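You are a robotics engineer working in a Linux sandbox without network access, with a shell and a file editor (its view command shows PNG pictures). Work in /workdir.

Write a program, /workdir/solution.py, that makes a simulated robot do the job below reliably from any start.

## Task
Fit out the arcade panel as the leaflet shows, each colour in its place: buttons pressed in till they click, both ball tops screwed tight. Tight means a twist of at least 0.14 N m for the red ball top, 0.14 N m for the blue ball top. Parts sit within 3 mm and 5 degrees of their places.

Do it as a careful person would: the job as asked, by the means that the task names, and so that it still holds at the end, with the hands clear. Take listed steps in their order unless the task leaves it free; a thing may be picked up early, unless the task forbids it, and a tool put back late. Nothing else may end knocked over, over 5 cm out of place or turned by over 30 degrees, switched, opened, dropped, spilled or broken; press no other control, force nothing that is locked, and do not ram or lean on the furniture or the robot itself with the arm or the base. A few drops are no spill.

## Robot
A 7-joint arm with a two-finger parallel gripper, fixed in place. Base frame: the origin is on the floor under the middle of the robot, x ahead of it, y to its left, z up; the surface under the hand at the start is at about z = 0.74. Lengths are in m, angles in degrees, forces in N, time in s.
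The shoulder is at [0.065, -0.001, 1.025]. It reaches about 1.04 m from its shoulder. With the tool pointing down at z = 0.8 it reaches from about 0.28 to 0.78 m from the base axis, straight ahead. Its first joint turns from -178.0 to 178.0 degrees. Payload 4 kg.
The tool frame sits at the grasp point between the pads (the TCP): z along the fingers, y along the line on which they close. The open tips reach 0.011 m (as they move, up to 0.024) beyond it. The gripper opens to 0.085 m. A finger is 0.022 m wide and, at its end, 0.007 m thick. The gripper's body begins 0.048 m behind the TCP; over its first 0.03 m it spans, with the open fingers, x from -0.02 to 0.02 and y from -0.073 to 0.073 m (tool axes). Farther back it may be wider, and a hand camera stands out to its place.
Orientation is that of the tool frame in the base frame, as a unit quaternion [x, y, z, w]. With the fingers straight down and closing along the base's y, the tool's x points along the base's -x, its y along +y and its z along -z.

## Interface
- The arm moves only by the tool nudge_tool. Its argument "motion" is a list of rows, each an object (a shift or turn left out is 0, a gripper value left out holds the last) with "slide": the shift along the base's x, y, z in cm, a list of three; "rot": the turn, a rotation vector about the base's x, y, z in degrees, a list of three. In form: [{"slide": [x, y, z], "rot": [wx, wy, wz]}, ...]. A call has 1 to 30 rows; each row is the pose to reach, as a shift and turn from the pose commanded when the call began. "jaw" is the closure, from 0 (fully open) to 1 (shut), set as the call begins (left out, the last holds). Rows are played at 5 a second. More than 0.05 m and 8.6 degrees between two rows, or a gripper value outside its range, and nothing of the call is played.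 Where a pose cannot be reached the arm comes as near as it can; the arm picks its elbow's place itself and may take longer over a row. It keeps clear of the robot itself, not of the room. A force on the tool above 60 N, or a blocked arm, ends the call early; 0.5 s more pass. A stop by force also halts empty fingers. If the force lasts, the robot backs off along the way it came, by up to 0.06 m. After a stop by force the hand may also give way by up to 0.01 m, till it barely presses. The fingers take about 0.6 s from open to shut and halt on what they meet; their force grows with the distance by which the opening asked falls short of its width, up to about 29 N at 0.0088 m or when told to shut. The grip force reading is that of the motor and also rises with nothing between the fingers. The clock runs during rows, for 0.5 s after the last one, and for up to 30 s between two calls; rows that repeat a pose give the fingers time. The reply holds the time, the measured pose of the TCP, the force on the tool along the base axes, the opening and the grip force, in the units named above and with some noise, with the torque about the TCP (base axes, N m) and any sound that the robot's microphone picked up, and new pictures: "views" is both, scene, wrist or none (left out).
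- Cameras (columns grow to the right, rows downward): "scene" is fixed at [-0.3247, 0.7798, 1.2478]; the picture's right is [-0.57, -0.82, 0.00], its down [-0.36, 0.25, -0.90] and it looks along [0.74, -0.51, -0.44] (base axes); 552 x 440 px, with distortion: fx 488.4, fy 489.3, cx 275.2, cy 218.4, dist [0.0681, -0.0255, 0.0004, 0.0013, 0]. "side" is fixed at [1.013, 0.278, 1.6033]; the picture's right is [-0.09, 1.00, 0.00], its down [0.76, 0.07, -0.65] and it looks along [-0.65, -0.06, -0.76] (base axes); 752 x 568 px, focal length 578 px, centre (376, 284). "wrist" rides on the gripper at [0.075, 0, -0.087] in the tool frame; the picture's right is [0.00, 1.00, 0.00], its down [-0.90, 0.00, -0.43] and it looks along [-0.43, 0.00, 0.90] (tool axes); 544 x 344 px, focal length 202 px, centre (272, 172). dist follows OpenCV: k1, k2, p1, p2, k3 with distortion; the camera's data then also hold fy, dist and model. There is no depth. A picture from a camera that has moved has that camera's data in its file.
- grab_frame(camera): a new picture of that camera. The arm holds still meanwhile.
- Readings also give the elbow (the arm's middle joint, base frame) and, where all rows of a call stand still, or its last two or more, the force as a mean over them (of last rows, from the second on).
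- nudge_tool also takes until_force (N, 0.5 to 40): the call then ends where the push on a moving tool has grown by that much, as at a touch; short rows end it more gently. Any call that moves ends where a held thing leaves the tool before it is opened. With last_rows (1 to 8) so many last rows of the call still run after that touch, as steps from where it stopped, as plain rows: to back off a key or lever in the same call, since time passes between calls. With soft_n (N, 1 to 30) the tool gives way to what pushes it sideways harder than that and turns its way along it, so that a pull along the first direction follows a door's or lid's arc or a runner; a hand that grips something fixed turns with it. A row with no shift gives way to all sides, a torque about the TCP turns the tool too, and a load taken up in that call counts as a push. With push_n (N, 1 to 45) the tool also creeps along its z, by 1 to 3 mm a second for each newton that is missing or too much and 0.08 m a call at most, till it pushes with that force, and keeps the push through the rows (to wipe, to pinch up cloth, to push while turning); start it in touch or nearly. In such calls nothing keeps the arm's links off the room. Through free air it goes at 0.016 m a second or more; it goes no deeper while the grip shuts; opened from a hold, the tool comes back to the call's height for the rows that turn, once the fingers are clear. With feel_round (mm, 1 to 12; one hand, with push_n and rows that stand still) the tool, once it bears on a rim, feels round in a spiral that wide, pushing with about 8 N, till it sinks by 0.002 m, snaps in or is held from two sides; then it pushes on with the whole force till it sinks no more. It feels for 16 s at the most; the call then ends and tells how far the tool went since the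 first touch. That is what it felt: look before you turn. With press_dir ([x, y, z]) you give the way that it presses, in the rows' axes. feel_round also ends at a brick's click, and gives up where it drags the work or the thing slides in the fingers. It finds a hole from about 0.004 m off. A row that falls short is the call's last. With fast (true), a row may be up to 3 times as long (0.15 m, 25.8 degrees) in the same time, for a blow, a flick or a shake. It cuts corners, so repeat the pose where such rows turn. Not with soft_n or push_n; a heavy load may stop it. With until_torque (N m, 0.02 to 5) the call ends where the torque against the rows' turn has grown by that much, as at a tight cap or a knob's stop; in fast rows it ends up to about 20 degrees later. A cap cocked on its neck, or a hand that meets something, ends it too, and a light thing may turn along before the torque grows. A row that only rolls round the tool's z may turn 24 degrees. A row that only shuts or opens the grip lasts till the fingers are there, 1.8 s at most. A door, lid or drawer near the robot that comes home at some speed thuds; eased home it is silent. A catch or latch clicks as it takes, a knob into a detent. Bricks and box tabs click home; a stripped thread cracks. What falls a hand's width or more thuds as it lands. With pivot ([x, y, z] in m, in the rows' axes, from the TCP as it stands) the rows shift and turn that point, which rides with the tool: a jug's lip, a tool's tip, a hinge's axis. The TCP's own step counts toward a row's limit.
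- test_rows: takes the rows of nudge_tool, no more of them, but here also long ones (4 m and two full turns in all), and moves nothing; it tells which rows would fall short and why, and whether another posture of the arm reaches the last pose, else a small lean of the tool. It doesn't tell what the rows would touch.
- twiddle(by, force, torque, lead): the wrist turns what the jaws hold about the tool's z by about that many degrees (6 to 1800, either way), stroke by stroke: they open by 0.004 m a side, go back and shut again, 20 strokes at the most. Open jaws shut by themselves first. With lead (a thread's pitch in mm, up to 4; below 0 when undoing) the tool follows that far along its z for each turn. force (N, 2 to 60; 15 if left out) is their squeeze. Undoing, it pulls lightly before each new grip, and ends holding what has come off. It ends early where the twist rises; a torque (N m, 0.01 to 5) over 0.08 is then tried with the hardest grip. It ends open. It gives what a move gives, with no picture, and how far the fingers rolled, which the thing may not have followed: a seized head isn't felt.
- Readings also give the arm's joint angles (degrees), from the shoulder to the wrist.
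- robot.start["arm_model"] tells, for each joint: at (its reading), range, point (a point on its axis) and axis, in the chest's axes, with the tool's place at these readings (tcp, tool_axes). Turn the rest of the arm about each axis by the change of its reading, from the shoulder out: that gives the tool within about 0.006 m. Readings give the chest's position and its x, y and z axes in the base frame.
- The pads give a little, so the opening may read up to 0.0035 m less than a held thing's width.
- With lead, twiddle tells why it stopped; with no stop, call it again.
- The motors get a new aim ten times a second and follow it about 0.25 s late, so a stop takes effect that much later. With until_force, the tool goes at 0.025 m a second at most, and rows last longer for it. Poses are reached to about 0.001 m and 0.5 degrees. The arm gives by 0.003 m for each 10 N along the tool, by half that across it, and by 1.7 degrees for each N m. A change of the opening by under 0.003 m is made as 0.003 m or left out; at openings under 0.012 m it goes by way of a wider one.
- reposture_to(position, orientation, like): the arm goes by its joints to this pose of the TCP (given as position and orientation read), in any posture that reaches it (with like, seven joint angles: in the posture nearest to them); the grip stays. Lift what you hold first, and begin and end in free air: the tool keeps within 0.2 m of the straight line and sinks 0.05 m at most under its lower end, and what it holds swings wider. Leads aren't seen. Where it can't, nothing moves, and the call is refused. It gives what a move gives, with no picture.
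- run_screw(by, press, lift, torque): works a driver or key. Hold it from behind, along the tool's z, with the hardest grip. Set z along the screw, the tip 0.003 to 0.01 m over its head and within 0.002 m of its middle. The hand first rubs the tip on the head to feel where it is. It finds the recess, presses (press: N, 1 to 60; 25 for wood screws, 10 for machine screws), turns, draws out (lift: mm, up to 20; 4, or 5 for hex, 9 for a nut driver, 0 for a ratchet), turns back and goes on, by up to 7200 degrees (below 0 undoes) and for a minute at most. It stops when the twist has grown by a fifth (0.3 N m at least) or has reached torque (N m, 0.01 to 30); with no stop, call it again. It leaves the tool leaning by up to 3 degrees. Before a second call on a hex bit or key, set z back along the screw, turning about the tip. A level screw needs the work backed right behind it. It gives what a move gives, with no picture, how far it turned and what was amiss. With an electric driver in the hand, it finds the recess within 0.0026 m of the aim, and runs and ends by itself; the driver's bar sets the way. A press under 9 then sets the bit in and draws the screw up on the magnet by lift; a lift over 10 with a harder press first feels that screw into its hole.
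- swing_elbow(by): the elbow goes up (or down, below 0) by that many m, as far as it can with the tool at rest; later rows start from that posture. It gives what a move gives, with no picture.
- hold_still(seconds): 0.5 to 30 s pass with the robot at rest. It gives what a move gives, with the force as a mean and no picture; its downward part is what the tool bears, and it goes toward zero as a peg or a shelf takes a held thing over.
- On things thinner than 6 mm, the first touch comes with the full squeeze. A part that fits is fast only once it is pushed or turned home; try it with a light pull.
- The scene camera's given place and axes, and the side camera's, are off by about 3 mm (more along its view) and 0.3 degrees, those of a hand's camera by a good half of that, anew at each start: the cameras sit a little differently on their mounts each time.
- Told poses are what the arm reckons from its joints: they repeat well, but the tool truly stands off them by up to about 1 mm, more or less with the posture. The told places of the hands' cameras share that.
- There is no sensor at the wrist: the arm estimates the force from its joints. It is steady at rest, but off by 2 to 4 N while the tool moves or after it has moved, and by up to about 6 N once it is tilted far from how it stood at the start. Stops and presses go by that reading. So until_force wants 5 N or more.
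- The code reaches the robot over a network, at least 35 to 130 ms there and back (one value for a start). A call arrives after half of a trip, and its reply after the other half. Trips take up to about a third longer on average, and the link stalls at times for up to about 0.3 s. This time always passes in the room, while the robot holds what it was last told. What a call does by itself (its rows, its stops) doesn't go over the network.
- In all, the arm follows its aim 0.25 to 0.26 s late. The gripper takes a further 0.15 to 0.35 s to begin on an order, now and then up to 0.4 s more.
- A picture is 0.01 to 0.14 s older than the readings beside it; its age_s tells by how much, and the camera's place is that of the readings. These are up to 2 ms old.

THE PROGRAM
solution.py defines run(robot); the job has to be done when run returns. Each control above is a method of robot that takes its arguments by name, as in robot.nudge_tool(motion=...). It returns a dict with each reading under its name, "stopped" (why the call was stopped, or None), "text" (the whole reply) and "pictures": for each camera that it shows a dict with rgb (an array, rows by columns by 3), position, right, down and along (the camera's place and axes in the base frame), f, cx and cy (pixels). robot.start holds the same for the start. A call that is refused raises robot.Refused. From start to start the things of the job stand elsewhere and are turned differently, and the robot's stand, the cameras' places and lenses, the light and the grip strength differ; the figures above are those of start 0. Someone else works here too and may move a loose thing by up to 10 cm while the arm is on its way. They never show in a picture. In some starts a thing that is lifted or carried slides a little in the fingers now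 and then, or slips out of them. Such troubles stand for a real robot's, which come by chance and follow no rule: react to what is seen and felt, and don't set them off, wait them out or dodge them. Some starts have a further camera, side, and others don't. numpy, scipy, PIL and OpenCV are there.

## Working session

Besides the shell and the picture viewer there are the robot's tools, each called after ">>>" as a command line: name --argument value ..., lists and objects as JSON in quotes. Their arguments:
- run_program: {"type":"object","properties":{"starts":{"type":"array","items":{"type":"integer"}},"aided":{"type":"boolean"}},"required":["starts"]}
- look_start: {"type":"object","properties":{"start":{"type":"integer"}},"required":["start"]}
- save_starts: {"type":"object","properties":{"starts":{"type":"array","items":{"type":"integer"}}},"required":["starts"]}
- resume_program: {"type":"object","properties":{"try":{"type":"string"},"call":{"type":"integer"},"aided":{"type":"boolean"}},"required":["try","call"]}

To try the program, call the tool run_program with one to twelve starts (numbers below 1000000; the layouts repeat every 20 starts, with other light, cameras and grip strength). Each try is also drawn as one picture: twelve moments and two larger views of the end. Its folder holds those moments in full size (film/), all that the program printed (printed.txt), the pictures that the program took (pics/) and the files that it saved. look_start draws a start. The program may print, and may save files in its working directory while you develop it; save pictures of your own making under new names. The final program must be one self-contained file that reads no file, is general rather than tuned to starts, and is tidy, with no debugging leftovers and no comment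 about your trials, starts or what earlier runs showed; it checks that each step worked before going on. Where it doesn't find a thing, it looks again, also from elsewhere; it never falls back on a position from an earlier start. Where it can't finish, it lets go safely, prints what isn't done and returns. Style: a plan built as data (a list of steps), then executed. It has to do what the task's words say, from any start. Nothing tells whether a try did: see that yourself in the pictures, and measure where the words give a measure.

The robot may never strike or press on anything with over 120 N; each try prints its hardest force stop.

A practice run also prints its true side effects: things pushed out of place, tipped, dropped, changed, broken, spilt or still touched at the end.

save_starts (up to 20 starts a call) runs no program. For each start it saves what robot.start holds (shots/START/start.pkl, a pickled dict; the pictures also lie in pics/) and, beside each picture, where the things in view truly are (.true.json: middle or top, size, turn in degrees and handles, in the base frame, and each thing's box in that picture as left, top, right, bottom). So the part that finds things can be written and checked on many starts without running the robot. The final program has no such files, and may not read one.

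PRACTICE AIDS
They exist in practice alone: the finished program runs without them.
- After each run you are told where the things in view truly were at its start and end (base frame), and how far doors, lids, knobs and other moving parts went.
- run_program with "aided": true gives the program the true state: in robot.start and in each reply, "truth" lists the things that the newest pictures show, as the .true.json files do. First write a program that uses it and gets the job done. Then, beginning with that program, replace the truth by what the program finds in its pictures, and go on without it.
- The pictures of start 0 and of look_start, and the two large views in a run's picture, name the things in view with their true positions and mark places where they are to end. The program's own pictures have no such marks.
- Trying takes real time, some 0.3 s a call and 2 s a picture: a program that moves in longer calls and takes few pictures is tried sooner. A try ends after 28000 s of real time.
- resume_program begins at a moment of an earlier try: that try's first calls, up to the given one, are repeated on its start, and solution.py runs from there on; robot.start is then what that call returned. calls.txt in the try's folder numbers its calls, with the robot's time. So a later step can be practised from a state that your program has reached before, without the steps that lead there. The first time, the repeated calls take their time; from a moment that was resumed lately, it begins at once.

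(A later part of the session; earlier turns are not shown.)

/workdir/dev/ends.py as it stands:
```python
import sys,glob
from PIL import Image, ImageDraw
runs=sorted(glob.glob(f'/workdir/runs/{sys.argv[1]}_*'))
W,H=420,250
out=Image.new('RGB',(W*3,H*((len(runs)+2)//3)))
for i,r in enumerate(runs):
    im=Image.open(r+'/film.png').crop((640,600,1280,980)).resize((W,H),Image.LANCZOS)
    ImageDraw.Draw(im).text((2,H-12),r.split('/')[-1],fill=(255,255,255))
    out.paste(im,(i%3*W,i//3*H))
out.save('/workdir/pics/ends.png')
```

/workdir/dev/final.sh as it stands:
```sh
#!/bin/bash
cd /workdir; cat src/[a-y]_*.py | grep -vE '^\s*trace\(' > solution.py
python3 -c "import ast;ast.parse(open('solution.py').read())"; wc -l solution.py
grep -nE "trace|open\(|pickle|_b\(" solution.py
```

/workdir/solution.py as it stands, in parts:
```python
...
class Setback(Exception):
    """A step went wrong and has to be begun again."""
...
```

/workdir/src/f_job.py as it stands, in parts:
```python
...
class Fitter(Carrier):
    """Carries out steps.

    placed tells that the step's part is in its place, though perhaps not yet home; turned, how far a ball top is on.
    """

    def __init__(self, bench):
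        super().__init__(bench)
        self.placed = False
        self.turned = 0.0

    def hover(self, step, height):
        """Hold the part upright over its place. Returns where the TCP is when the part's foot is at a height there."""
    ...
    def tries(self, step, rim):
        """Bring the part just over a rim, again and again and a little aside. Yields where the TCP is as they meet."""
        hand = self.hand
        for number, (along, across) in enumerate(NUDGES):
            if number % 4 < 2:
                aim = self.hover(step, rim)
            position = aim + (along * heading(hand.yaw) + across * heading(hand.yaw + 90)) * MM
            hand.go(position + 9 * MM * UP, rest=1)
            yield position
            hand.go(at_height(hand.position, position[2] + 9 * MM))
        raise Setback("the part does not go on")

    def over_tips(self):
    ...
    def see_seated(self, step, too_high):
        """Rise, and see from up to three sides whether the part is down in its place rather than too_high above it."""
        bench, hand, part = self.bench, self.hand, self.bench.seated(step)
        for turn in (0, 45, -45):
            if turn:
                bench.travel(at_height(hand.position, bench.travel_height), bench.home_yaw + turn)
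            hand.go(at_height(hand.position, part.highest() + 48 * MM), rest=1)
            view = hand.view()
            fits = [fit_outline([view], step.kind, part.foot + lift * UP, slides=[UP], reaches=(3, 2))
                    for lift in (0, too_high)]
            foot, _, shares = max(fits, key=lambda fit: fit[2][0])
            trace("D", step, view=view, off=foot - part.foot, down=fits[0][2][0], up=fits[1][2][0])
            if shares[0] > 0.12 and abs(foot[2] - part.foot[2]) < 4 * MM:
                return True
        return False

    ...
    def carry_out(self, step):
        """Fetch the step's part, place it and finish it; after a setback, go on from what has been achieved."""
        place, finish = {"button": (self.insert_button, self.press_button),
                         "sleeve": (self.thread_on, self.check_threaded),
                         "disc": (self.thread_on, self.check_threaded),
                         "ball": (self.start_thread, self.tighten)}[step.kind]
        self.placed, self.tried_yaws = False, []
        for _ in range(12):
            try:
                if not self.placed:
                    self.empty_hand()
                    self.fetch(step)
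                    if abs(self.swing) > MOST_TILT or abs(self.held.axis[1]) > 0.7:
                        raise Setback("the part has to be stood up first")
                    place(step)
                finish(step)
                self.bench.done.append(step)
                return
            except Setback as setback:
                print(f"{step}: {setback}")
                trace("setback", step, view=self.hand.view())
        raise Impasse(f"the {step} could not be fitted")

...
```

View /workdir/runs/032_start6105/film.png

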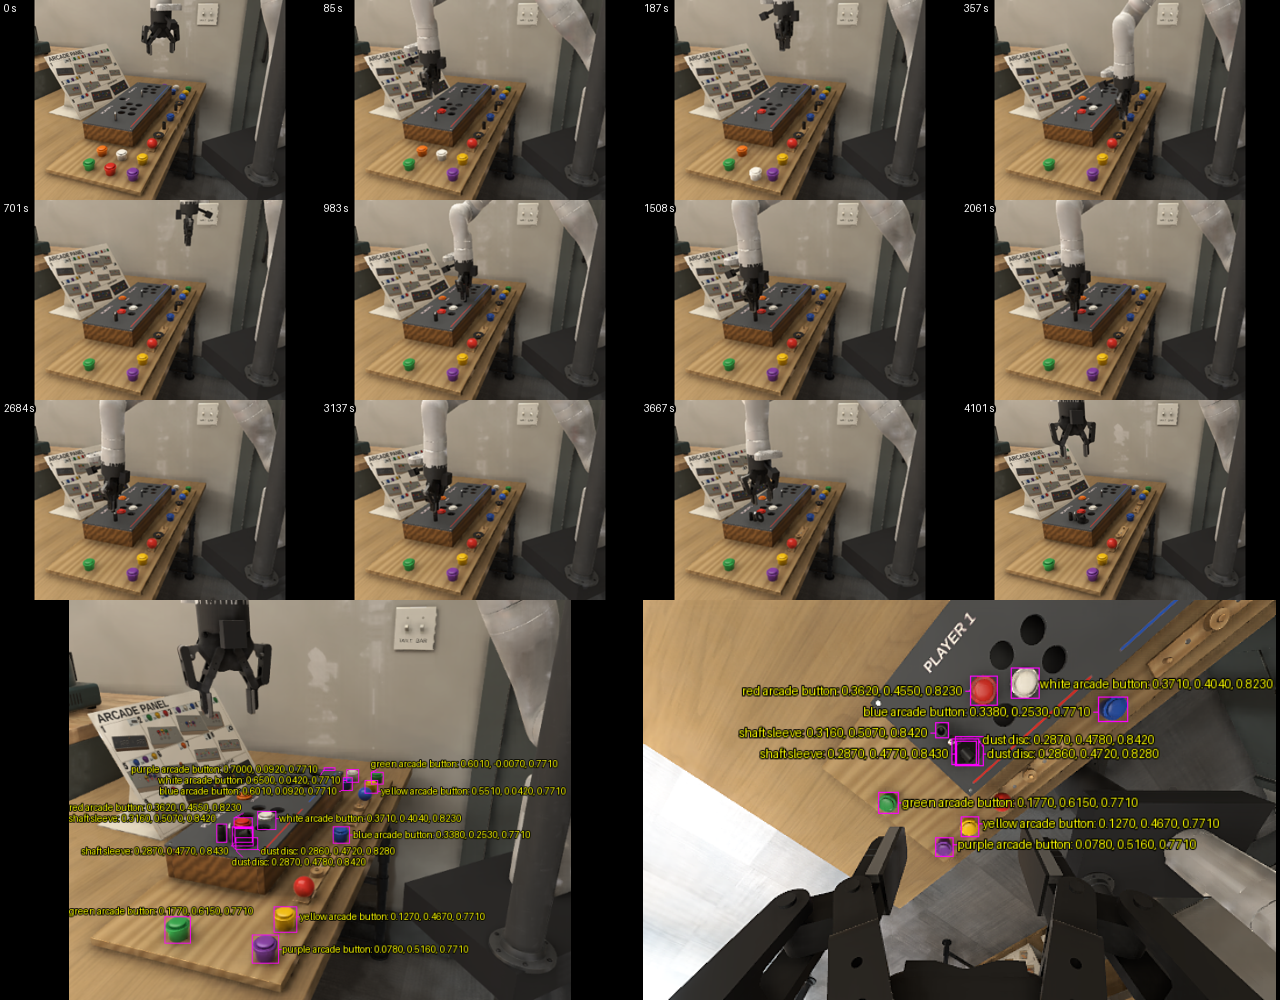

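```bash
cd /workdir && for r in 018 019 025; do python3 dev/stats.py $r | grep -E "^D"; done; grep -h "not down on\|does not go on" runs/0{19,21,25,27}_*/printed.txt | sort | uniq -c; grep -c "does not go on" runs/01[5-8]_*/printed.txt | grep -v ":0"
```

```text
Ddown disc 7 min 0.30(47) 0.36 | 0.53 | 0.59 max 0.60(48)
Ddown sleeve 7 min 0.38(47) 0.40 | 0.58 | 0.71 max 0.75(48)
Dmargin disc 7 min 0.22(47) 0.30 | 0.49 | 0.54 max 0.56(50)
Dmargin sleeve 7 min 0.27(48) 0.32 | 0.54 | 0.60 max 0.63(47)
Doff disc 7 min -1.60(50) -1.48 | 0.30 | 1.40 max 1.40(48)
Doff sleeve 7 min -0.70(47) -0.58 | -0.40 | 0.82 max 1.00(50)
Ddown ball 24 min 0.37(3010) 0.43 | 0.73 | 0.89 max 0.94(2505)
Ddown disc 24 min 0.36(3010) 0.41 | 0.58 | 0.69 max 0.79(2101)
Ddown sleeve 24 min 0.40(2707) 0.41 | 0.58 | 0.73 max 0.78(3111)
Dmargin ball 24 min -0.07(3111) 0.03 | 0.21 | 0.46 max 0.58(2707)
Dmargin disc 24 min 0.31(2808) 0.36 | 0.53 | 0.63 max 0.77(2101)
Dmargin sleeve 24 min 0.34(2707) 0.36 | 0.50 | 0.59 max 0.70(2101)
Doff ball 24 min -0.30(2404) 0.36 | 0.90 | 1.20 max 1.70(2808)
Doff disc 24 min -1.90(2505) -1.42 | -0.20 | 1.17 max 2.50(2000)
Doff sleeve 24 min -1.60(2505) -1.47 | -0.35 | 0.34 max 1.10(2101)
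     11 red button at player 1 back 1: the part does not go on
```

```bash
cd /workdir && python3 - <<'EOF'
p='src/f_job.py'; s=open(p).read()
s=s.replace('shares[0] > 0.12 and','shares[0] > 0.18 and')
s=s.replace('''    placed tells that the step's part is in its place, though perhaps not yet home; turned, how far a ball top is on.
''','''    placed tells that the step's part is in its place, though perhaps not yet home; refusals, how often it would not
    go on; turned, how far a ball top is on.
''')
s=s.replace('''        self.placed = False
        self.turned = 0.0
''','''        self.placed = False
        self.refusals = 0
        self.turned = 0.0
''')
s=s.replace('''        raise Setback("the part does not go on")
''','''        self.refusals += 1
        raise Setback("the part does not go on")
''')
s=s.replace('''        self.placed, self.tried_yaws = False, []
        for _ in range(12):
''','''        self.placed, self.refusals, self.tried_yaws = False, 0, []
        for _ in range(12):
            if self.refusals == 3:
                break
''')
open(p,'w').write(s)
EOF
dev/final.sh; python3 -m pyflakes solution.py; awk 'length>120' solution.py | wc -l; diff dev/final_v2.py solution.py; cp solution.py dev/final_v3.py
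```

```text
1566 solution.py
0
685c685
<         self.sounds = []
---
>         self.clicked = False
727,728c727
<         if reading.get("heard"):
<             self.sounds.append(str(reading["heard"]))
---
>         self.clicked |= any(sound in str(reading.get("heard")) for sound in ("snap", "click"))
922,923c921,922
<         """The height of the panel's top, felt with the shut fingertips."""
<         hand, reach = self.hand, tip_reach(0.0)
---
>         """The height of the panel's top, felt with the shut fingertips till two touches agree."""
>         hand, reach, tops = self.hand, tip_reach(0.0), []
926,927c925,926
<         for _ in range(3):
<             hand.feel_to(self.panel.top + reach - 12 * MM, force=5, step=1.5 * MM)
---
>         for _ in range(5):
>             hand.feel_to(self.panel.top + reach - 12 * MM, force=7, step=1.5 * MM)
929,930c928,929
<             hand.go(hand.position + 8 * MM * UP)
<             if abs(top - self.panel.top) < 6 * MM:
---
>             hand.go(hand.position + 4 * MM * UP, rest=1)
>             if abs(top - self.panel.top) < 8 * MM and any(abs(top - other) < 0.7 * MM for other in tops):
931a931
>             tops.append(top)
1345c1345,1346
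<     placed tells that the step's part is in its place, though perhaps not yet home; turned, how far a ball top is on.
---
>     placed tells that the step's part is in its place, though perhaps not yet home; refusals, how often it would not
>     go on; turned, how far a ball top is on.
1350a1352
>         self.refusals = 0
1382a1385
>         self.refusals += 1
1393a1397,1398
>         """The Setback for a part that was let go at its place, where it is to be looked for first."""
>         place = self.bench.panel.world(step.place)
1395c1400,1401
<         return self.miss(self.bench.panel.world(step.place), why)
---
>         self.bench.loose.append(Part(step.kind, step.colour, place, UP))
>         return self.miss(place, why)
1411,1412c1417,1418
<         hand.sounds.clear()
<         if not hand.feel_to(home + 6 * MM, force=10) and not hand.sounds:
---
>         hand.clicked = False
>         if not hand.feel_to(home + 6 * MM, force=10) and not hand.clicked:
1415c1421
<             if not hand.sounds and hand.height > home - 4 * MM:
---
>             if not hand.clicked and hand.height > home - 4 * MM:
1417c1423
<         if hand.height < home - 4 * MM or not (hand.sounds or hand.height < home + 1 * MM):
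---
>         if not hand.clicked and not home - 4 * MM < hand.height < home + 1 * MM:
1445c1451
<             if shares[0] > 0.12 and abs(foot[2] - part.foot[2]) < 4 * MM:
---
>             if shares[0] > 0.18 and abs(foot[2] - part.foot[2]) < 4 * MM:
1518c1524
<         self.placed, self.tried_yaws = False, []
---
>         self.placed, self.refusals, self.tried_yaws = False, 0, []
1519a1526,1527
>             if self.refusals == 3:
>                 break
python3.13: No module named pyflakes
```

>>> run_program --starts '[8013,8114,8215,8316,8417,8518,8619,8700,8801,8902,9003,9105]'

```text
start 8013: the program ran to its end; ended at 901 s after 529 calls; force stops 0; side effects: none; picture: runs/033_start8013/film.png
truly, at the start (base frame, m): shaft sleeve middle [0.275, 0.316, 0.778], turned 45.0 degrees; dust disc middle [0.228, 0.362, 0.774], turned 45.0 degrees; shaft sleeve middle [0.401, 0.19, 0.778], turned 45.0 degrees; dust disc middle [0.447, 0.143, 0.774], turned 45.0 degrees; red arcade button middle [0.65, 0.141, 0.771], turned 45.0 degrees; yellow arcade button middle [0.551, 0.042, 0.771], turned 45.0 degrees; green arcade button middle [0.601, -0.008, 0.771], turned 45.0 degrees; blue arcade button middle [0.338, 0.253, 0.771], turned 45.0 degrees; white arcade button middle [0.65, 0.042, 0.771], turned 45.0 degrees; purple arcade button middle [0.078, 0.516, 0.771], turned 45.0 degrees; green arcade button middle [0.177, 0.615, 0.771], turned 45.0 degrees; white arcade button middle [0.177, 0.516, 0.771], turned 45.0 degrees; red arcade button middle [0.127, 0.565, 0.771], turned 45.0 degrees; yellow arcade button middle [0.127, 0.466, 0.771], turned 45.0 degrees; purple arcade button middle [0.7, 0.091, 0.771], turned 45.0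 degrees; blue arcade button middle [0.601, 0.091, 0.771], turned 45.0 degrees
truly, at the end (base frame, m): shaft sleeve middle [0.302, 0.493, 0.842], turned 78.0 degrees; dust disc middle [0.302, 0.493, 0.828], turned 90.0 degrees; shaft sleeve middle [0.472, 0.324, 0.842], turned 45.0 degrees; dust disc middle [0.472, 0.324, 0.828], turned 45.0 degrees; red arcade button middle [0.362, 0.454, 0.823], turned -12.0 degrees; yellow arcade button middle [0.502, 0.254, 0.823], turned 45.0 degrees; green arcade button middle [0.531, 0.284, 0.823], turned 45.0 degrees; blue arcade button middle [0.332, 0.424, 0.823], turned 45.0 degrees; white arcade button middle [0.57, 0.263, 0.823], turned 0.0 degrees; purple arcade button middle [0.396, 0.369, 0.823], turned 75.0 degrees; green arcade button middle [0.425, 0.399, 0.823], turned 105.0 degrees; white arcade button middle [0.37, 0.403, 0.823], turned 60.0 degrees; red arcade button middle [0.595, 0.229, 0.823], turned 105.0 degrees; yellow arcade button middle [0.4, 0.433, 0.823], turned 0.0 degrees; purple arcade button middle [0.54, 0.233, 0.823], turned 14.0 degrees; blue arcade button middle [0.565, 0.199, 0.823], turned 54.0 degrees
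the ball top resists a twist of 0.67 N m
the ball top resists a twist of 0.48 N m

start 8114: the program ran to its end; ended at 851 s after 516 calls; force stops 0; side effects: none; picture: runs/033_start8114/film.png
truly, at the start (base frame, m): shaft sleeve middle [0.275, 0.316, 0.778], turned 45.0 degrees; dust disc middle [0.228, 0.362, 0.774], turned 45.0 degrees; shaft sleeve middle [0.401, 0.19, 0.778], turned 45.0 degrees; dust disc middle [0.447, 0.143, 0.774], turned 45.0 degrees; red arcade button middle [0.65, 0.141, 0.771], turned 45.0 degrees; yellow arcade button middle [0.551, 0.042, 0.771], turned 45.0 degrees; green arcade button middle [0.601, -0.008, 0.771], turned 45.0 degrees; blue arcade button middle [0.338, 0.253, 0.771], turned 45.0 degrees; white arcade button middle [0.65, 0.042, 0.771], turned 45.0 degrees; purple arcade button middle [0.078, 0.516, 0.771], turned 45.0 degrees; green arcade button middle [0.177, 0.615, 0.771], turned 45.0 degrees; white arcade button middle [0.177, 0.516, 0.771], turned 45.0 degrees; red arcade button middle [0.127, 0.565, 0.771], turned 45.0 degrees; yellow arcade button middle [0.127, 0.466, 0.771], turned 45.0 degrees; purple arcade button middle [0.7, 0.091, 0.771], turned 45.0 degrees; blue arcade button middle [0.601, 0.091, 0.771], turned 45.0 degrees
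truly, at the end (base frame, m): shaft sleeve middle [0.303, 0.494, 0.842], turned 45.0 degrees; dust disc middle [0.303, 0.494, 0.828], turned 0.0 degrees; shaft sleeve middle [0.472, 0.324, 0.842], turned 45.0 degrees; dust disc middle [0.473, 0.323, 0.828], turned 45.0 degrees; red arcade button middle [0.595, 0.229, 0.823], turned 26.0 degrees; yellow arcade button middle [0.502, 0.254, 0.823], turned 45.0 degrees; green arcade button middle [0.532, 0.284, 0.823], turned 45.0 degrees; blue arcade button middle [0.332, 0.424, 0.823], turned 45.0 degrees; white arcade button middle [0.57, 0.263, 0.823], turned 0.0 degrees; purple arcade button middle [0.396, 0.369, 0.823], turned 76.0 degrees; green arcade button middle [0.425, 0.399, 0.823], turned 104.0 degrees; white arcade button middle [0.37, 0.403, 0.823], turned 60.0 degrees; red arcade button middle [0.362, 0.454, 0.823], turned 45.0 degrees; yellow arcade button middle [0.4, 0.433, 0.823], turned 0.0 degrees; purple arcade button middle [0.54, 0.233, 0.823], turned 14.0 degrees; blue arcade button middle [0.565, 0.199, 0.823], turned 56.0 degrees
the ball top resists a twist of 0.31 N m
the ball top resists a twist of 0.42 N m

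start 8215: the program ran to its end; ended at 852 s after 505 calls; force stops 0; side effects: none; picture: runs/033_start8215/film.png
truly, at the start (base frame, m): shaft sleeve middle [0.275, 0.316, 0.778], turned 45.0 degrees; dust disc middle [0.228, 0.362, 0.774], turned 45.0 degrees; shaft sleeve middle [0.401, 0.19, 0.778], turned 45.0 degrees; dust disc middle [0.447, 0.143, 0.774], turned 45.0 degrees; red arcade button middle [0.65, 0.141, 0.771], turned 45.0 degrees; yellow arcade button middle [0.551, 0.042, 0.771], turned 45.0 degrees; green arcade button middle [0.601, -0.008, 0.771], turned 45.0 degrees; blue arcade button middle [0.338, 0.253, 0.771], turned 45.0 degrees; white arcade button middle [0.65, 0.042, 0.771], turned 45.0 degrees; purple arcade button middle [0.078, 0.516, 0.771], turned 45.0 degrees; green arcade button middle [0.177, 0.615, 0.771], turned 45.0 degrees; white arcade button middle [0.177, 0.516, 0.771], turned 45.0 degrees; red arcade button middle [0.127, 0.565, 0.771], turned 45.0 degrees; yellow arcade button middle [0.127, 0.466, 0.771], turned 45.0 degrees; purple arcade button middle [0.7, 0.091, 0.771], turned 45.0 degrees; blue arcade button middle [0.601, 0.091, 0.771], turned 45.0 degrees
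truly, at the end (base frame, m): shaft sleeve middle [0.303, 0.493, 0.842], turned 45.0 degrees; dust disc middle [0.303, 0.494, 0.828], turned 45.0 degrees; shaft sleeve middle [0.472, 0.323, 0.842], turned 45.0 degrees; dust disc middle [0.472, 0.323, 0.828], turned 45.0 degrees; red arcade button middle [0.595, 0.229, 0.823], turned 27.0 degrees; yellow arcade button middle [0.502, 0.254, 0.823], turned 45.0 degrees; green arcade button middle [0.531, 0.284, 0.823], turned 45.0 degrees; blue arcade button middle [0.332, 0.424, 0.823], turned 45.0 degrees; white arcade button middle [0.57, 0.262, 0.823], turned 0.0 degrees; purple arcade button middle [0.396, 0.369, 0.823], turned 88.0 degrees; green arcade button middle [0.425, 0.398, 0.823], turned 105.0 degrees; white arcade button middle [0.37, 0.403, 0.823], turned 60.0 degrees; red arcade button middle [0.362, 0.453, 0.823], turned 45.0 degrees; yellow arcade button middle [0.4, 0.432, 0.823], turned 11.0 degrees; purple arcade button middle [0.54, 0.233, 0.823], turned 14.0 degrees; blue arcade button middle [0.565, 0.199, 0.823], turned 55.0 degrees
the ball top resists a twist of 0.61 N m
the ball top resists a twist of 0.62 N m

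start 8316: the program ran to its end; ended at 925 s after 546 calls; force stops 0; side effects: none; picture: runs/033_start8316/film.png
truly, at the start (base frame, m): shaft sleeve middle [0.275, 0.316, 0.778], turned 45.0 degrees; dust disc middle [0.228, 0.362, 0.774], turned 45.0 degrees; shaft sleeve middle [0.401, 0.19, 0.778], turned 45.0 degrees; dust disc middle [0.447, 0.143, 0.774], turned 45.0 degrees; red arcade button middle [0.65, 0.141, 0.771], turned 45.0 degrees; yellow arcade button middle [0.551, 0.042, 0.771], turned 45.0 degrees; green arcade button middle [0.601, -0.008, 0.771], turned 45.0 degrees; blue arcade button middle [0.338, 0.253, 0.771], turned 45.0 degrees; white arcade button middle [0.65, 0.042, 0.771], turned 45.0 degrees; purple arcade button middle [0.078, 0.516, 0.771], turned 45.0 degrees; green arcade button middle [0.177, 0.615, 0.771], turned 45.0 degrees; white arcade button middle [0.177, 0.516, 0.771], turned 45.0 degrees; red arcade button middle [0.127, 0.565, 0.771], turned 45.0 degrees; yellow arcade button middle [0.127, 0.466, 0.771], turned 45.0 degrees; purple arcade button middle [0.7, 0.091, 0.771], turned 45.0 degrees; blue arcade button middle [0.601, 0.091, 0.771], turned 45.0 degrees
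truly, at the end (base frame, m): shaft sleeve middle [0.302, 0.493, 0.842], turned 44.0 degrees; dust disc middle [0.302, 0.493, 0.828], turned 0.0 degrees; shaft sleeve middle [0.472, 0.324, 0.842], turned 45.0 degrees; dust disc middle [0.473, 0.324, 0.828], turned 45.0 degrees; red arcade button middle [0.595, 0.229, 0.823], turned 28.0 degrees; yellow arcade button middle [0.4, 0.433, 0.823], turned 0.0 degrees; green arcade button middle [0.532, 0.284, 0.823], turned 45.0 degrees; blue arcade button middle [0.332, 0.424, 0.823], turned 45.0 degrees; white arcade button middle [0.57, 0.263, 0.823], turned 0.0 degrees; purple arcade button middle [0.396, 0.369, 0.823], turned 77.0 degrees; green arcade button middle [0.426, 0.399, 0.823], turned 104.0 degrees; white arcade button middle [0.37, 0.403, 0.823], turned 60.0 degrees; red arcade button middle [0.362, 0.454, 0.823], turned 45.0 degrees; yellow arcade button middle [0.502, 0.254, 0.823], turned 45.0 degrees; purple arcade button middle [0.54, 0.233, 0.823], turned 13.0 degrees; blue arcade button middle [0.565, 0.199, 0.823], turned 55.0 degrees
the ball top resists a twist of 0.41 N m
the ball top resists a twist of 0.42 N m

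start 8417: the program ran to its end; ended at 868 s after 528 calls; force stops 0; side effects: none; picture: runs/033_start8417/film.png
truly, at the start (base frame, m): shaft sleeve middle [0.275, 0.316, 0.778], turned 45.0 degrees; dust disc middle [0.228, 0.362, 0.774], turned 45.0 degrees; shaft sleeve middle [0.401, 0.19, 0.778], turned 45.0 degrees; dust disc middle [0.447, 0.143, 0.774], turned 45.0 degrees; red arcade button middle [0.65, 0.141, 0.771], turned 45.0 degrees; yellow arcade button middle [0.551, 0.042, 0.771], turned 45.0 degrees; green arcade button middle [0.601, -0.008, 0.771], turned 45.0 degrees; blue arcade button middle [0.338, 0.253, 0.771], turned 45.0 degrees; white arcade button middle [0.65, 0.042, 0.771], turned 45.0 degrees; purple arcade button middle [0.078, 0.516, 0.771], turned 45.0 degrees; green arcade button middle [0.177, 0.615, 0.771], turned 45.0 degrees; white arcade button middle [0.177, 0.516, 0.771], turned 45.0 degrees; red arcade button middle [0.127, 0.565, 0.771], turned 45.0 degrees; yellow arcade button middle [0.127, 0.466, 0.771], turned 45.0 degrees; purple arcade button middle [0.7, 0.091, 0.771], turned 45.0 degrees; blue arcade button middle [0.601, 0.091, 0.771], turned 45.0 degrees
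truly, at the end (base frame, m): shaft sleeve middle [0.303, 0.493, 0.842], turned 45.0 degrees; dust disc middle [0.303, 0.494, 0.828], turned 45.0 degrees; shaft sleeve middle [0.472, 0.323, 0.842], turned 45.0 degrees; dust disc middle [0.472, 0.322, 0.828], turned 43.0 degrees; red arcade button middle [0.595, 0.229, 0.823], turned 27.0 degrees; yellow arcade button middle [0.502, 0.254, 0.823], turned 45.0 degrees; green arcade button middle [0.532, 0.284, 0.823], turned 45.0 degrees; blue arcade button middle [0.332, 0.424, 0.823], turned 45.0 degrees; white arcade button middle [0.57, 0.263, 0.823], turned 0.0 degrees; purple arcade button middle [0.396, 0.369, 0.823], turned 76.0 degrees; green arcade button middle [0.426, 0.398, 0.823], turned 105.0 degrees; white arcade button middle [0.37, 0.403, 0.823], turned 60.0 degrees; red arcade button middle [0.362, 0.454, 0.823], turned 18.0 degrees; yellow arcade button middle [0.4, 0.432, 0.823], turned -11.0 degrees; purple arcade button middle [0.54, 0.233, 0.823], turned 15.0 degrees; blue arcade button middle [0.565, 0.199, 0.823], turned 56.0 degrees
red button at player 1 back 1: the part is no longer where it was
the ball top resists a twist of 0.59 N m
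the ball top resists a twist of 0.62 N m

start 8518: the program ran to its end; ended at 850 s after 526 calls; force stops 0; side effects: none; picture: runs/033_start8518/film.png
truly, at the start (base frame, m): shaft sleeve middle [0.275, 0.316, 0.778], turned 45.0 degrees; dust disc middle [0.228, 0.362, 0.774], turned 45.0 degrees; shaft sleeve middle [0.401, 0.19, 0.778], turned 45.0 degrees; dust disc middle [0.447, 0.143, 0.774], turned 45.0 degrees; red arcade button middle [0.65, 0.141, 0.771], turned 45.0 degrees; yellow arcade button middle [0.551, 0.042, 0.771], turned 45.0 degrees; green arcade button middle [0.601, -0.008, 0.771], turned 45.0 degrees; blue arcade button middle [0.338, 0.253, 0.771], turned 45.0 degrees; white arcade button middle [0.65, 0.042, 0.771], turned 45.0 degrees; purple arcade button middle [0.078, 0.516, 0.771], turned 45.0 degrees; green arcade button middle [0.177, 0.615, 0.771], turned 45.0 degrees; white arcade button middle [0.177, 0.516, 0.771], turned 45.0 degrees; red arcade button middle [0.127, 0.565, 0.771], turned 45.0 degrees; yellow arcade button middle [0.127, 0.466, 0.771], turned 45.0 degrees; purple arcade button middle [0.7, 0.091, 0.771], turned 45.0 degrees; blue arcade button middle [0.601, 0.091, 0.771], turned 45.0 degrees
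truly, at the end (base frame, m): shaft sleeve middle [0.303, 0.493, 0.842], turned 45.0 degrees; dust disc middle [0.303, 0.493, 0.828], turned 90.0 degrees; shaft sleeve middle [0.473, 0.324, 0.842], turned 45.0 degrees; dust disc middle [0.473, 0.323, 0.828], turned 45.0 degrees; red arcade button middle [0.595, 0.229, 0.823], turned 49.0 degrees; yellow arcade button middle [0.502, 0.254, 0.823], turned 45.0 degrees; green arcade button middle [0.532, 0.284, 0.823], turned 45.0 degrees; blue arcade button middle [0.332, 0.424, 0.823], turned 46.0 degrees; white arcade button middle [0.57, 0.263, 0.823], turned 1.0 degrees; purple arcade button middle [0.396, 0.369, 0.823], turned 75.0 degrees; green arcade button middle [0.426, 0.399, 0.823], turned 105.0 degrees; white arcade button middle [0.37, 0.403, 0.823], turned 60.0 degrees; red arcade button middle [0.362, 0.454, 0.823], turned 45.0 degrees; yellow arcade button middle [0.4, 0.433, 0.823], turned 0.0 degrees; purple arcade button middle [0.54, 0.233, 0.823], turned 11.0 degrees; blue arcade button middle [0.566, 0.199, 0.823], turned 56.0 degrees
the ball top resists a twist of 0.50 N m
the ball top resists a twist of 0.48 N m

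start 8619: the program ran to its end; ended at 918 s after 546 calls; force stops 0; side effects: none; picture: runs/033_start8619/film.png
truly, at the start (base frame, m): shaft sleeve middle [0.275, 0.316, 0.778], turned 45.0 degrees; dust disc middle [0.228, 0.362, 0.774], turned 45.0 degrees; shaft sleeve middle [0.401, 0.19, 0.778], turned 45.0 degrees; dust disc middle [0.447, 0.143, 0.774], turned 45.0 degrees; red arcade button middle [0.65, 0.141, 0.771], turned 45.0 degrees; yellow arcade button middle [0.551, 0.042, 0.771], turned 45.0 degrees; green arcade button middle [0.601, -0.008, 0.771], turned 45.0 degrees; blue arcade button middle [0.338, 0.253, 0.771], turned 45.0 degrees; white arcade button middle [0.65, 0.042, 0.771], turned 45.0 degrees; purple arcade button middle [0.078, 0.516, 0.771], turned 45.0 degrees; green arcade button middle [0.177, 0.615, 0.771], turned 45.0 degrees; white arcade button middle [0.177, 0.516, 0.771], turned 45.0 degrees; red arcade button middle [0.127, 0.565, 0.771], turned 45.0 degrees; yellow arcade button middle [0.127, 0.466, 0.771], turned 45.0 degrees; purple arcade button middle [0.7, 0.091, 0.771], turned 45.0 degrees; blue arcade button middle [0.601, 0.091, 0.771], turned 45.0 degrees
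truly, at the end (base frame, m): shaft sleeve middle [0.302, 0.493, 0.842], turned 45.0 degrees; dust disc middle [0.302, 0.493, 0.828], turned 45.0 degrees; shaft sleeve middle [0.472, 0.323, 0.842], turned 45.0 degrees; dust disc middle [0.472, 0.323, 0.828], turned 45.0 degrees; red arcade button middle [0.595, 0.229, 0.823], turned 49.0 degrees; yellow arcade button middle [0.502, 0.254, 0.823], turned 45.0 degrees; green arcade button middle [0.532, 0.284, 0.823], turned 45.0 degrees; blue arcade button middle [0.332, 0.424, 0.823], turned 45.0 degrees; white arcade button middle [0.57, 0.263, 0.823], turned 0.0 degrees; purple arcade button middle [0.396, 0.369, 0.823], turned 28.0 degrees; green arcade button middle [0.425, 0.398, 0.823], turned 105.0 degrees; white arcade button middle [0.37, 0.402, 0.823], turned 60.0 degrees; red arcade button middle [0.362, 0.453, 0.823], turned 44.0 degrees; yellow arcade button middle [0.4, 0.432, 0.823], turned 0.0 degrees; purple arcade button middle [0.54, 0.233, 0.823], turned 15.0 degrees; blue arcade button middle [0.566, 0.199, 0.823], turned 57.0 degrees
purple button at player 1 front 3: the part is no longer where it was
the ball top resists a twist of 0.57 N m
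the ball top resists a twist of 0.70 N m

start 8700: the program ran to its end; ended at 862 s after 516 calls; force stops 0; side effects: none; picture: runs/033_start8700/film.png
truly, at the start (base frame, m): shaft sleeve middle [0.275, 0.316, 0.778], turned 45.0 degrees; dust disc middle [0.228, 0.362, 0.774], turned 45.0 degrees; shaft sleeve middle [0.401, 0.19, 0.778], turned 45.0 degrees; dust disc middle [0.447, 0.143, 0.774], turned 45.0 degrees; red arcade button middle [0.65, 0.141, 0.771], turned 45.0 degrees; yellow arcade button middle [0.551, 0.042, 0.771], turned 45.0 degrees; green arcade button middle [0.601, -0.008, 0.771], turned 45.0 degrees; blue arcade button middle [0.338, 0.253, 0.771], turned 45.0 degrees; white arcade button middle [0.65, 0.042, 0.771], turned 45.0 degrees; purple arcade button middle [0.078, 0.516, 0.771], turned 45.0 degrees; green arcade button middle [0.177, 0.615, 0.771], turned 45.0 degrees; white arcade button middle [0.177, 0.516, 0.771], turned 45.0 degrees; red arcade button middle [0.127, 0.565, 0.771], turned 45.0 degrees; yellow arcade button middle [0.127, 0.466, 0.771], turned 45.0 degrees; purple arcade button middle [0.7, 0.091, 0.771], turned 45.0 degrees; blue arcade button middle [0.601, 0.091, 0.771], turned 45.0 degrees
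truly, at the end (base frame, m): shaft sleeve middle [0.302, 0.493, 0.842], turned 45.0 degrees; dust disc middle [0.303, 0.494, 0.828], turned 45.0 degrees; shaft sleeve middle [0.472, 0.323, 0.842], turned 45.0 degrees; dust disc middle [0.473, 0.323, 0.828], turned 45.0 degrees; red arcade button middle [0.595, 0.228, 0.823], turned 49.0 degrees; yellow arcade button middle [0.502, 0.254, 0.823], turned 45.0 degrees; green arcade button middle [0.531, 0.284, 0.823], turned 47.0 degrees; blue arcade button middle [0.332, 0.424, 0.823], turned 45.0 degrees; white arcade button middle [0.57, 0.262, 0.823], turned 0.0 degrees; purple arcade button middle [0.396, 0.369, 0.823], turned 75.0 degrees; green arcade button middle [0.425, 0.398, 0.823], turned 105.0 degrees; white arcade button middle [0.37, 0.403, 0.823], turned 59.0 degrees; red arcade button middle [0.362, 0.453, 0.823], turned 45.0 degrees; yellow arcade button middle [0.4, 0.432, 0.823], turned -3.0 degrees; purple arcade button middle [0.54, 0.233, 0.823], turned 15.0 degrees; blue arcade button middle [0.565, 0.199, 0.823], turned 56.0 degrees
the ball top resists a twist of 0.52 N m
the ball top resists a twist of 0.55 N m

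start 8801: the program ran to its end; ended at 859 s after 507 calls; force stops 0; side effects: none; picture: runs/033_start8801/film.png
truly, at the start (base frame, m): shaft sleeve middle [0.275, 0.316, 0.778], turned 45.0 degrees; dust disc middle [0.228, 0.362, 0.774], turned 45.0 degrees; shaft sleeve middle [0.401, 0.19, 0.778], turned 45.0 degrees; dust disc middle [0.447, 0.143, 0.774], turned 45.0 degrees; red arcade button middle [0.65, 0.141, 0.771], turned 45.0 degrees; yellow arcade button middle [0.551, 0.042, 0.771], turned 45.0 degrees; green arcade button middle [0.601, -0.008, 0.771], turned 45.0 degrees; blue arcade button middle [0.338, 0.253, 0.771], turned 45.0 degrees; white arcade button middle [0.65, 0.042, 0.771], turned 45.0 degrees; purple arcade button middle [0.078, 0.516, 0.771], turned 45.0 degrees; green arcade button middle [0.177, 0.615, 0.771], turned 45.0 degrees; white arcade button middle [0.177, 0.516, 0.771], turned 45.0 degrees; red arcade button middle [0.127, 0.565, 0.771], turned 45.0 degrees; yellow arcade button middle [0.127, 0.466, 0.771], turned 45.0 degrees; purple arcade button middle [0.7, 0.091, 0.771], turned 45.0 degrees; blue arcade button middle [0.601, 0.091, 0.771], turned 45.0 degrees
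truly, at the end (base frame, m): shaft sleeve middle [0.303, 0.493, 0.842], turned 43.0 degrees; dust disc middle [0.303, 0.492, 0.828], turned 0.0 degrees; shaft sleeve middle [0.473, 0.323, 0.842], turned 45.0 degrees; dust disc middle [0.473, 0.323, 0.828], turned 45.0 degrees; red arcade button middle [0.595, 0.228, 0.823], turned 28.0 degrees; yellow arcade button middle [0.502, 0.254, 0.823], turned 45.0 degrees; green arcade button middle [0.532, 0.284, 0.823], turned 45.0 degrees; blue arcade button middle [0.332, 0.424, 0.823], turned 56.0 degrees; white arcade button middle [0.57, 0.262, 0.823], turned 0.0 degrees; purple arcade button middle [0.396, 0.369, 0.823], turned 87.0 degrees; green arcade button middle [0.426, 0.398, 0.823], turned 104.0 degrees; white arcade button middle [0.371, 0.402, 0.823], turned 72.0 degrees; red arcade button middle [0.362, 0.453, 0.823], turned 45.0 degrees; yellow arcade button middle [0.4, 0.432, 0.823], turned 0.0 degrees; purple arcade button middle [0.54, 0.233, 0.823], turned 14.0 degrees; blue arcade button middle [0.566, 0.199, 0.823], turned 56.0 degrees
the ball top resists a twist of 0.61 N m
the ball top resists a twist of 0.58 N m

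start 8902: the program ran to its end; ended at 878 s after 529 calls; force stops 0; side effects: none; picture: runs/033_start8902/film.png
truly, at the start (base frame, m): shaft sleeve middle [0.275, 0.316, 0.778], turned 45.0 degrees; dust disc middle [0.228, 0.362, 0.774], turned 45.0 degrees; shaft sleeve middle [0.401, 0.19, 0.778], turned 45.0 degrees; dust disc middle [0.447, 0.143, 0.774], turned 45.0 degrees; red arcade button middle [0.65, 0.141, 0.771], turned 45.0 degrees; yellow arcade button middle [0.551, 0.042, 0.771], turned 45.0 degrees; green arcade button middle [0.601, -0.008, 0.771], turned 45.0 degrees; blue arcade button middle [0.338, 0.253, 0.771], turned 45.0 degrees; white arcade button middle [0.65, 0.042, 0.771], turned 45.0 degrees; purple arcade button middle [0.078, 0.516, 0.771], turned 45.0 degrees; green arcade button middle [0.177, 0.615, 0.771], turned 45.0 degrees; white arcade button middle [0.177, 0.516, 0.771], turned 45.0 degrees; red arcade button middle [0.127, 0.565, 0.771], turned 45.0 degrees; yellow arcade button middle [0.127, 0.466, 0.771], turned 45.0 degrees; purple arcade button middle [0.7, 0.091, 0.771], turned 45.0 degrees; blue arcade button middle [0.601, 0.091, 0.771], turned 45.0 degrees
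truly, at the end (base frame, m): shaft sleeve middle [0.302, 0.493, 0.842], turned 46.0 degrees; dust disc middle [0.302, 0.493, 0.828], turned 45.0 degrees; shaft sleeve middle [0.472, 0.323, 0.842], turned 45.0 degrees; dust disc middle [0.472, 0.323, 0.828], turned 45.0 degrees; red arcade button middle [0.595, 0.229, 0.823], turned 27.0 degrees; yellow arcade button middle [0.502, 0.254, 0.823], turned 46.0 degrees; green arcade button middle [0.531, 0.284, 0.823], turned 45.0 degrees; blue arcade button middle [0.332, 0.424, 0.823], turned 45.0 degrees; white arcade button middle [0.57, 0.263, 0.823], turned 0.0 degrees; purple arcade button middle [0.396, 0.369, 0.823], turned 41.0 degrees; green arcade button middle [0.425, 0.398, 0.823], turned 105.0 degrees; white arcade button middle [0.37, 0.403, 0.823], turned 60.0 degrees; red arcade button middle [0.362, 0.454, 0.823], turned 45.0 degrees; yellow arcade button middle [0.4, 0.432, 0.823], turned -2.0 degrees; purple arcade button middle [0.54, 0.233, 0.823], turned 15.0 degrees; blue arcade button middle [0.565, 0.199, 0.823], turned 56.0 degrees
purple button at player 1 front 3: the fingers met something on the way down
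the ball top resists a twist of 0.74 N m
the ball top resists a twist of 0.71 N m

start 9003: the program ran to its end; ended at 838 s after 519 calls; force stops 0; side effects: none; picture: runs/033_start9003/film.png
truly, at the start (base frame, m): shaft sleeve middle [0.275, 0.316, 0.778], turned 45.0 degrees; dust disc middle [0.228, 0.362, 0.774], turned 45.0 degrees; shaft sleeve middle [0.401, 0.19, 0.778], turned 45.0 degrees; dust disc middle [0.447, 0.143, 0.774], turned 45.0 degrees; red arcade button middle [0.65, 0.141, 0.771], turned 45.0 degrees; yellow arcade button middle [0.551, 0.042, 0.771], turned 45.0 degrees; green arcade button middle [0.601, -0.008, 0.771], turned 45.0 degrees; blue arcade button middle [0.338, 0.253, 0.771], turned 45.0 degrees; white arcade button middle [0.65, 0.042, 0.771], turned 45.0 degrees; purple arcade button middle [0.078, 0.516, 0.771], turned 45.0 degrees; green arcade button middle [0.177, 0.615, 0.771], turned 45.0 degrees; white arcade button middle [0.177, 0.516, 0.771], turned 45.0 degrees; red arcade button middle [0.127, 0.565, 0.771], turned 45.0 degrees; yellow arcade button middle [0.127, 0.466, 0.771], turned 45.0 degrees; purple arcade button middle [0.7, 0.091, 0.771], turned 45.0 degrees; blue arcade button middle [0.601, 0.091, 0.771], turned 45.0 degrees
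truly, at the end (base frame, m): shaft sleeve middle [0.302, 0.493, 0.842], turned 45.0 degrees; dust disc middle [0.302, 0.494, 0.828], turned 1.0 degrees; shaft sleeve middle [0.472, 0.323, 0.842], turned 45.0 degrees; dust disc middle [0.472, 0.324, 0.828], turned 45.0 degrees; red arcade button middle [0.595, 0.229, 0.823], turned 50.0 degrees; yellow arcade button middle [0.502, 0.254, 0.823], turned 45.0 degrees; green arcade button middle [0.531, 0.284, 0.823], turned 45.0 degrees; blue arcade button middle [0.332, 0.424, 0.823], turned 45.0 degrees; white arcade button middle [0.57, 0.263, 0.823], turned 0.0 degrees; purple arcade button middle [0.396, 0.369, 0.823], turned 75.0 degrees; green arcade button middle [0.425, 0.398, 0.823], turned 104.0 degrees; white arcade button middle [0.37, 0.403, 0.823], turned 60.0 degrees; red arcade button middle [0.362, 0.454, 0.823], turned 45.0 degrees; yellow arcade button middle [0.4, 0.432, 0.823], turned 0.0 degrees; purple arcade button middle [0.54, 0.233, 0.823], turned 15.0 degrees; blue arcade button middle [0.565, 0.199, 0.823], turned 56.0 degrees
the ball top resists a twist of 0.44 N m
the ball top resists a twist of 0.40 N m

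start 9105: the program ran to its end; ended at 852 s after 526 calls; force stops 0; side effects: none; picture: runs/033_start9105/film.png
truly, at the start (base frame, m): shaft sleeve middle [0.275, 0.316, 0.778], turned 45.0 degrees; dust disc middle [0.228, 0.362, 0.774], turned 45.0 degrees; shaft sleeve middle [0.401, 0.19, 0.778], turned 45.0 degrees; dust disc middle [0.447, 0.143, 0.774], turned 45.0 degrees; red arcade button middle [0.65, 0.141, 0.771], turned 45.0 degrees; yellow arcade button middle [0.551, 0.042, 0.771], turned 45.0 degrees; green arcade button middle [0.601, -0.008, 0.771], turned 45.0 degrees; blue arcade button middle [0.338, 0.253, 0.771], turned 45.0 degrees; white arcade button middle [0.65, 0.042, 0.771], turned 45.0 degrees; purple arcade button middle [0.078, 0.516, 0.771], turned 45.0 degrees; green arcade button middle [0.177, 0.615, 0.771], turned 45.0 degrees; white arcade button middle [0.177, 0.516, 0.771], turned 45.0 degrees; red arcade button middle [0.127, 0.565, 0.771], turned 45.0 degrees; yellow arcade button middle [0.127, 0.466, 0.771], turned 45.0 degrees; purple arcade button middle [0.7, 0.091, 0.771], turned 45.0 degrees; blue arcade button middle [0.601, 0.091, 0.771], turned 45.0 degrees
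truly, at the end (base frame, m): shaft sleeve middle [0.302, 0.493, 0.842], turned 45.0 degrees; dust disc middle [0.302, 0.493, 0.828], turned 1.0 degrees; shaft sleeve middle [0.472, 0.323, 0.842], turned 45.0 degrees; dust disc middle [0.473, 0.323, 0.828], turned 45.0 degrees; red arcade button middle [0.595, 0.229, 0.823], turned 28.0 degrees; yellow arcade button middle [0.502, 0.254, 0.823], turned 45.0 degrees; green arcade button middle [0.531, 0.284, 0.823], turned 45.0 degrees; blue arcade button middle [0.332, 0.424, 0.823], turned 45.0 degrees; white arcade button middle [0.57, 0.263, 0.823], turned -12.0 degrees; purple arcade button middle [0.396, 0.369, 0.823], turned 78.0 degrees; green arcade button middle [0.425, 0.398, 0.823], turned 103.0 degrees; white arcade button middle [0.37, 0.403, 0.823], turned 60.0 degrees; red arcade button middle [0.362, 0.454, 0.823], turned 45.0 degrees; yellow arcade button middle [0.4, 0.432, 0.823], turned 0.0 degrees; purple arcade button middle [0.54, 0.233, 0.823], turned 11.0 degrees; blue arcade button middle [0.565, 0.199, 0.823], turned 55.0 degrees
white button at player 2 back 2: the part is no longer where it was
the ball top resists a twist of 0.62 N m
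the ball top resists a twist of 0.47 N m
```

```bash
cd /workdir && python3 dev/ends.py 033 && cmp solution.py runs/033_start9105/solution.py && echo same
```

```text
same
```

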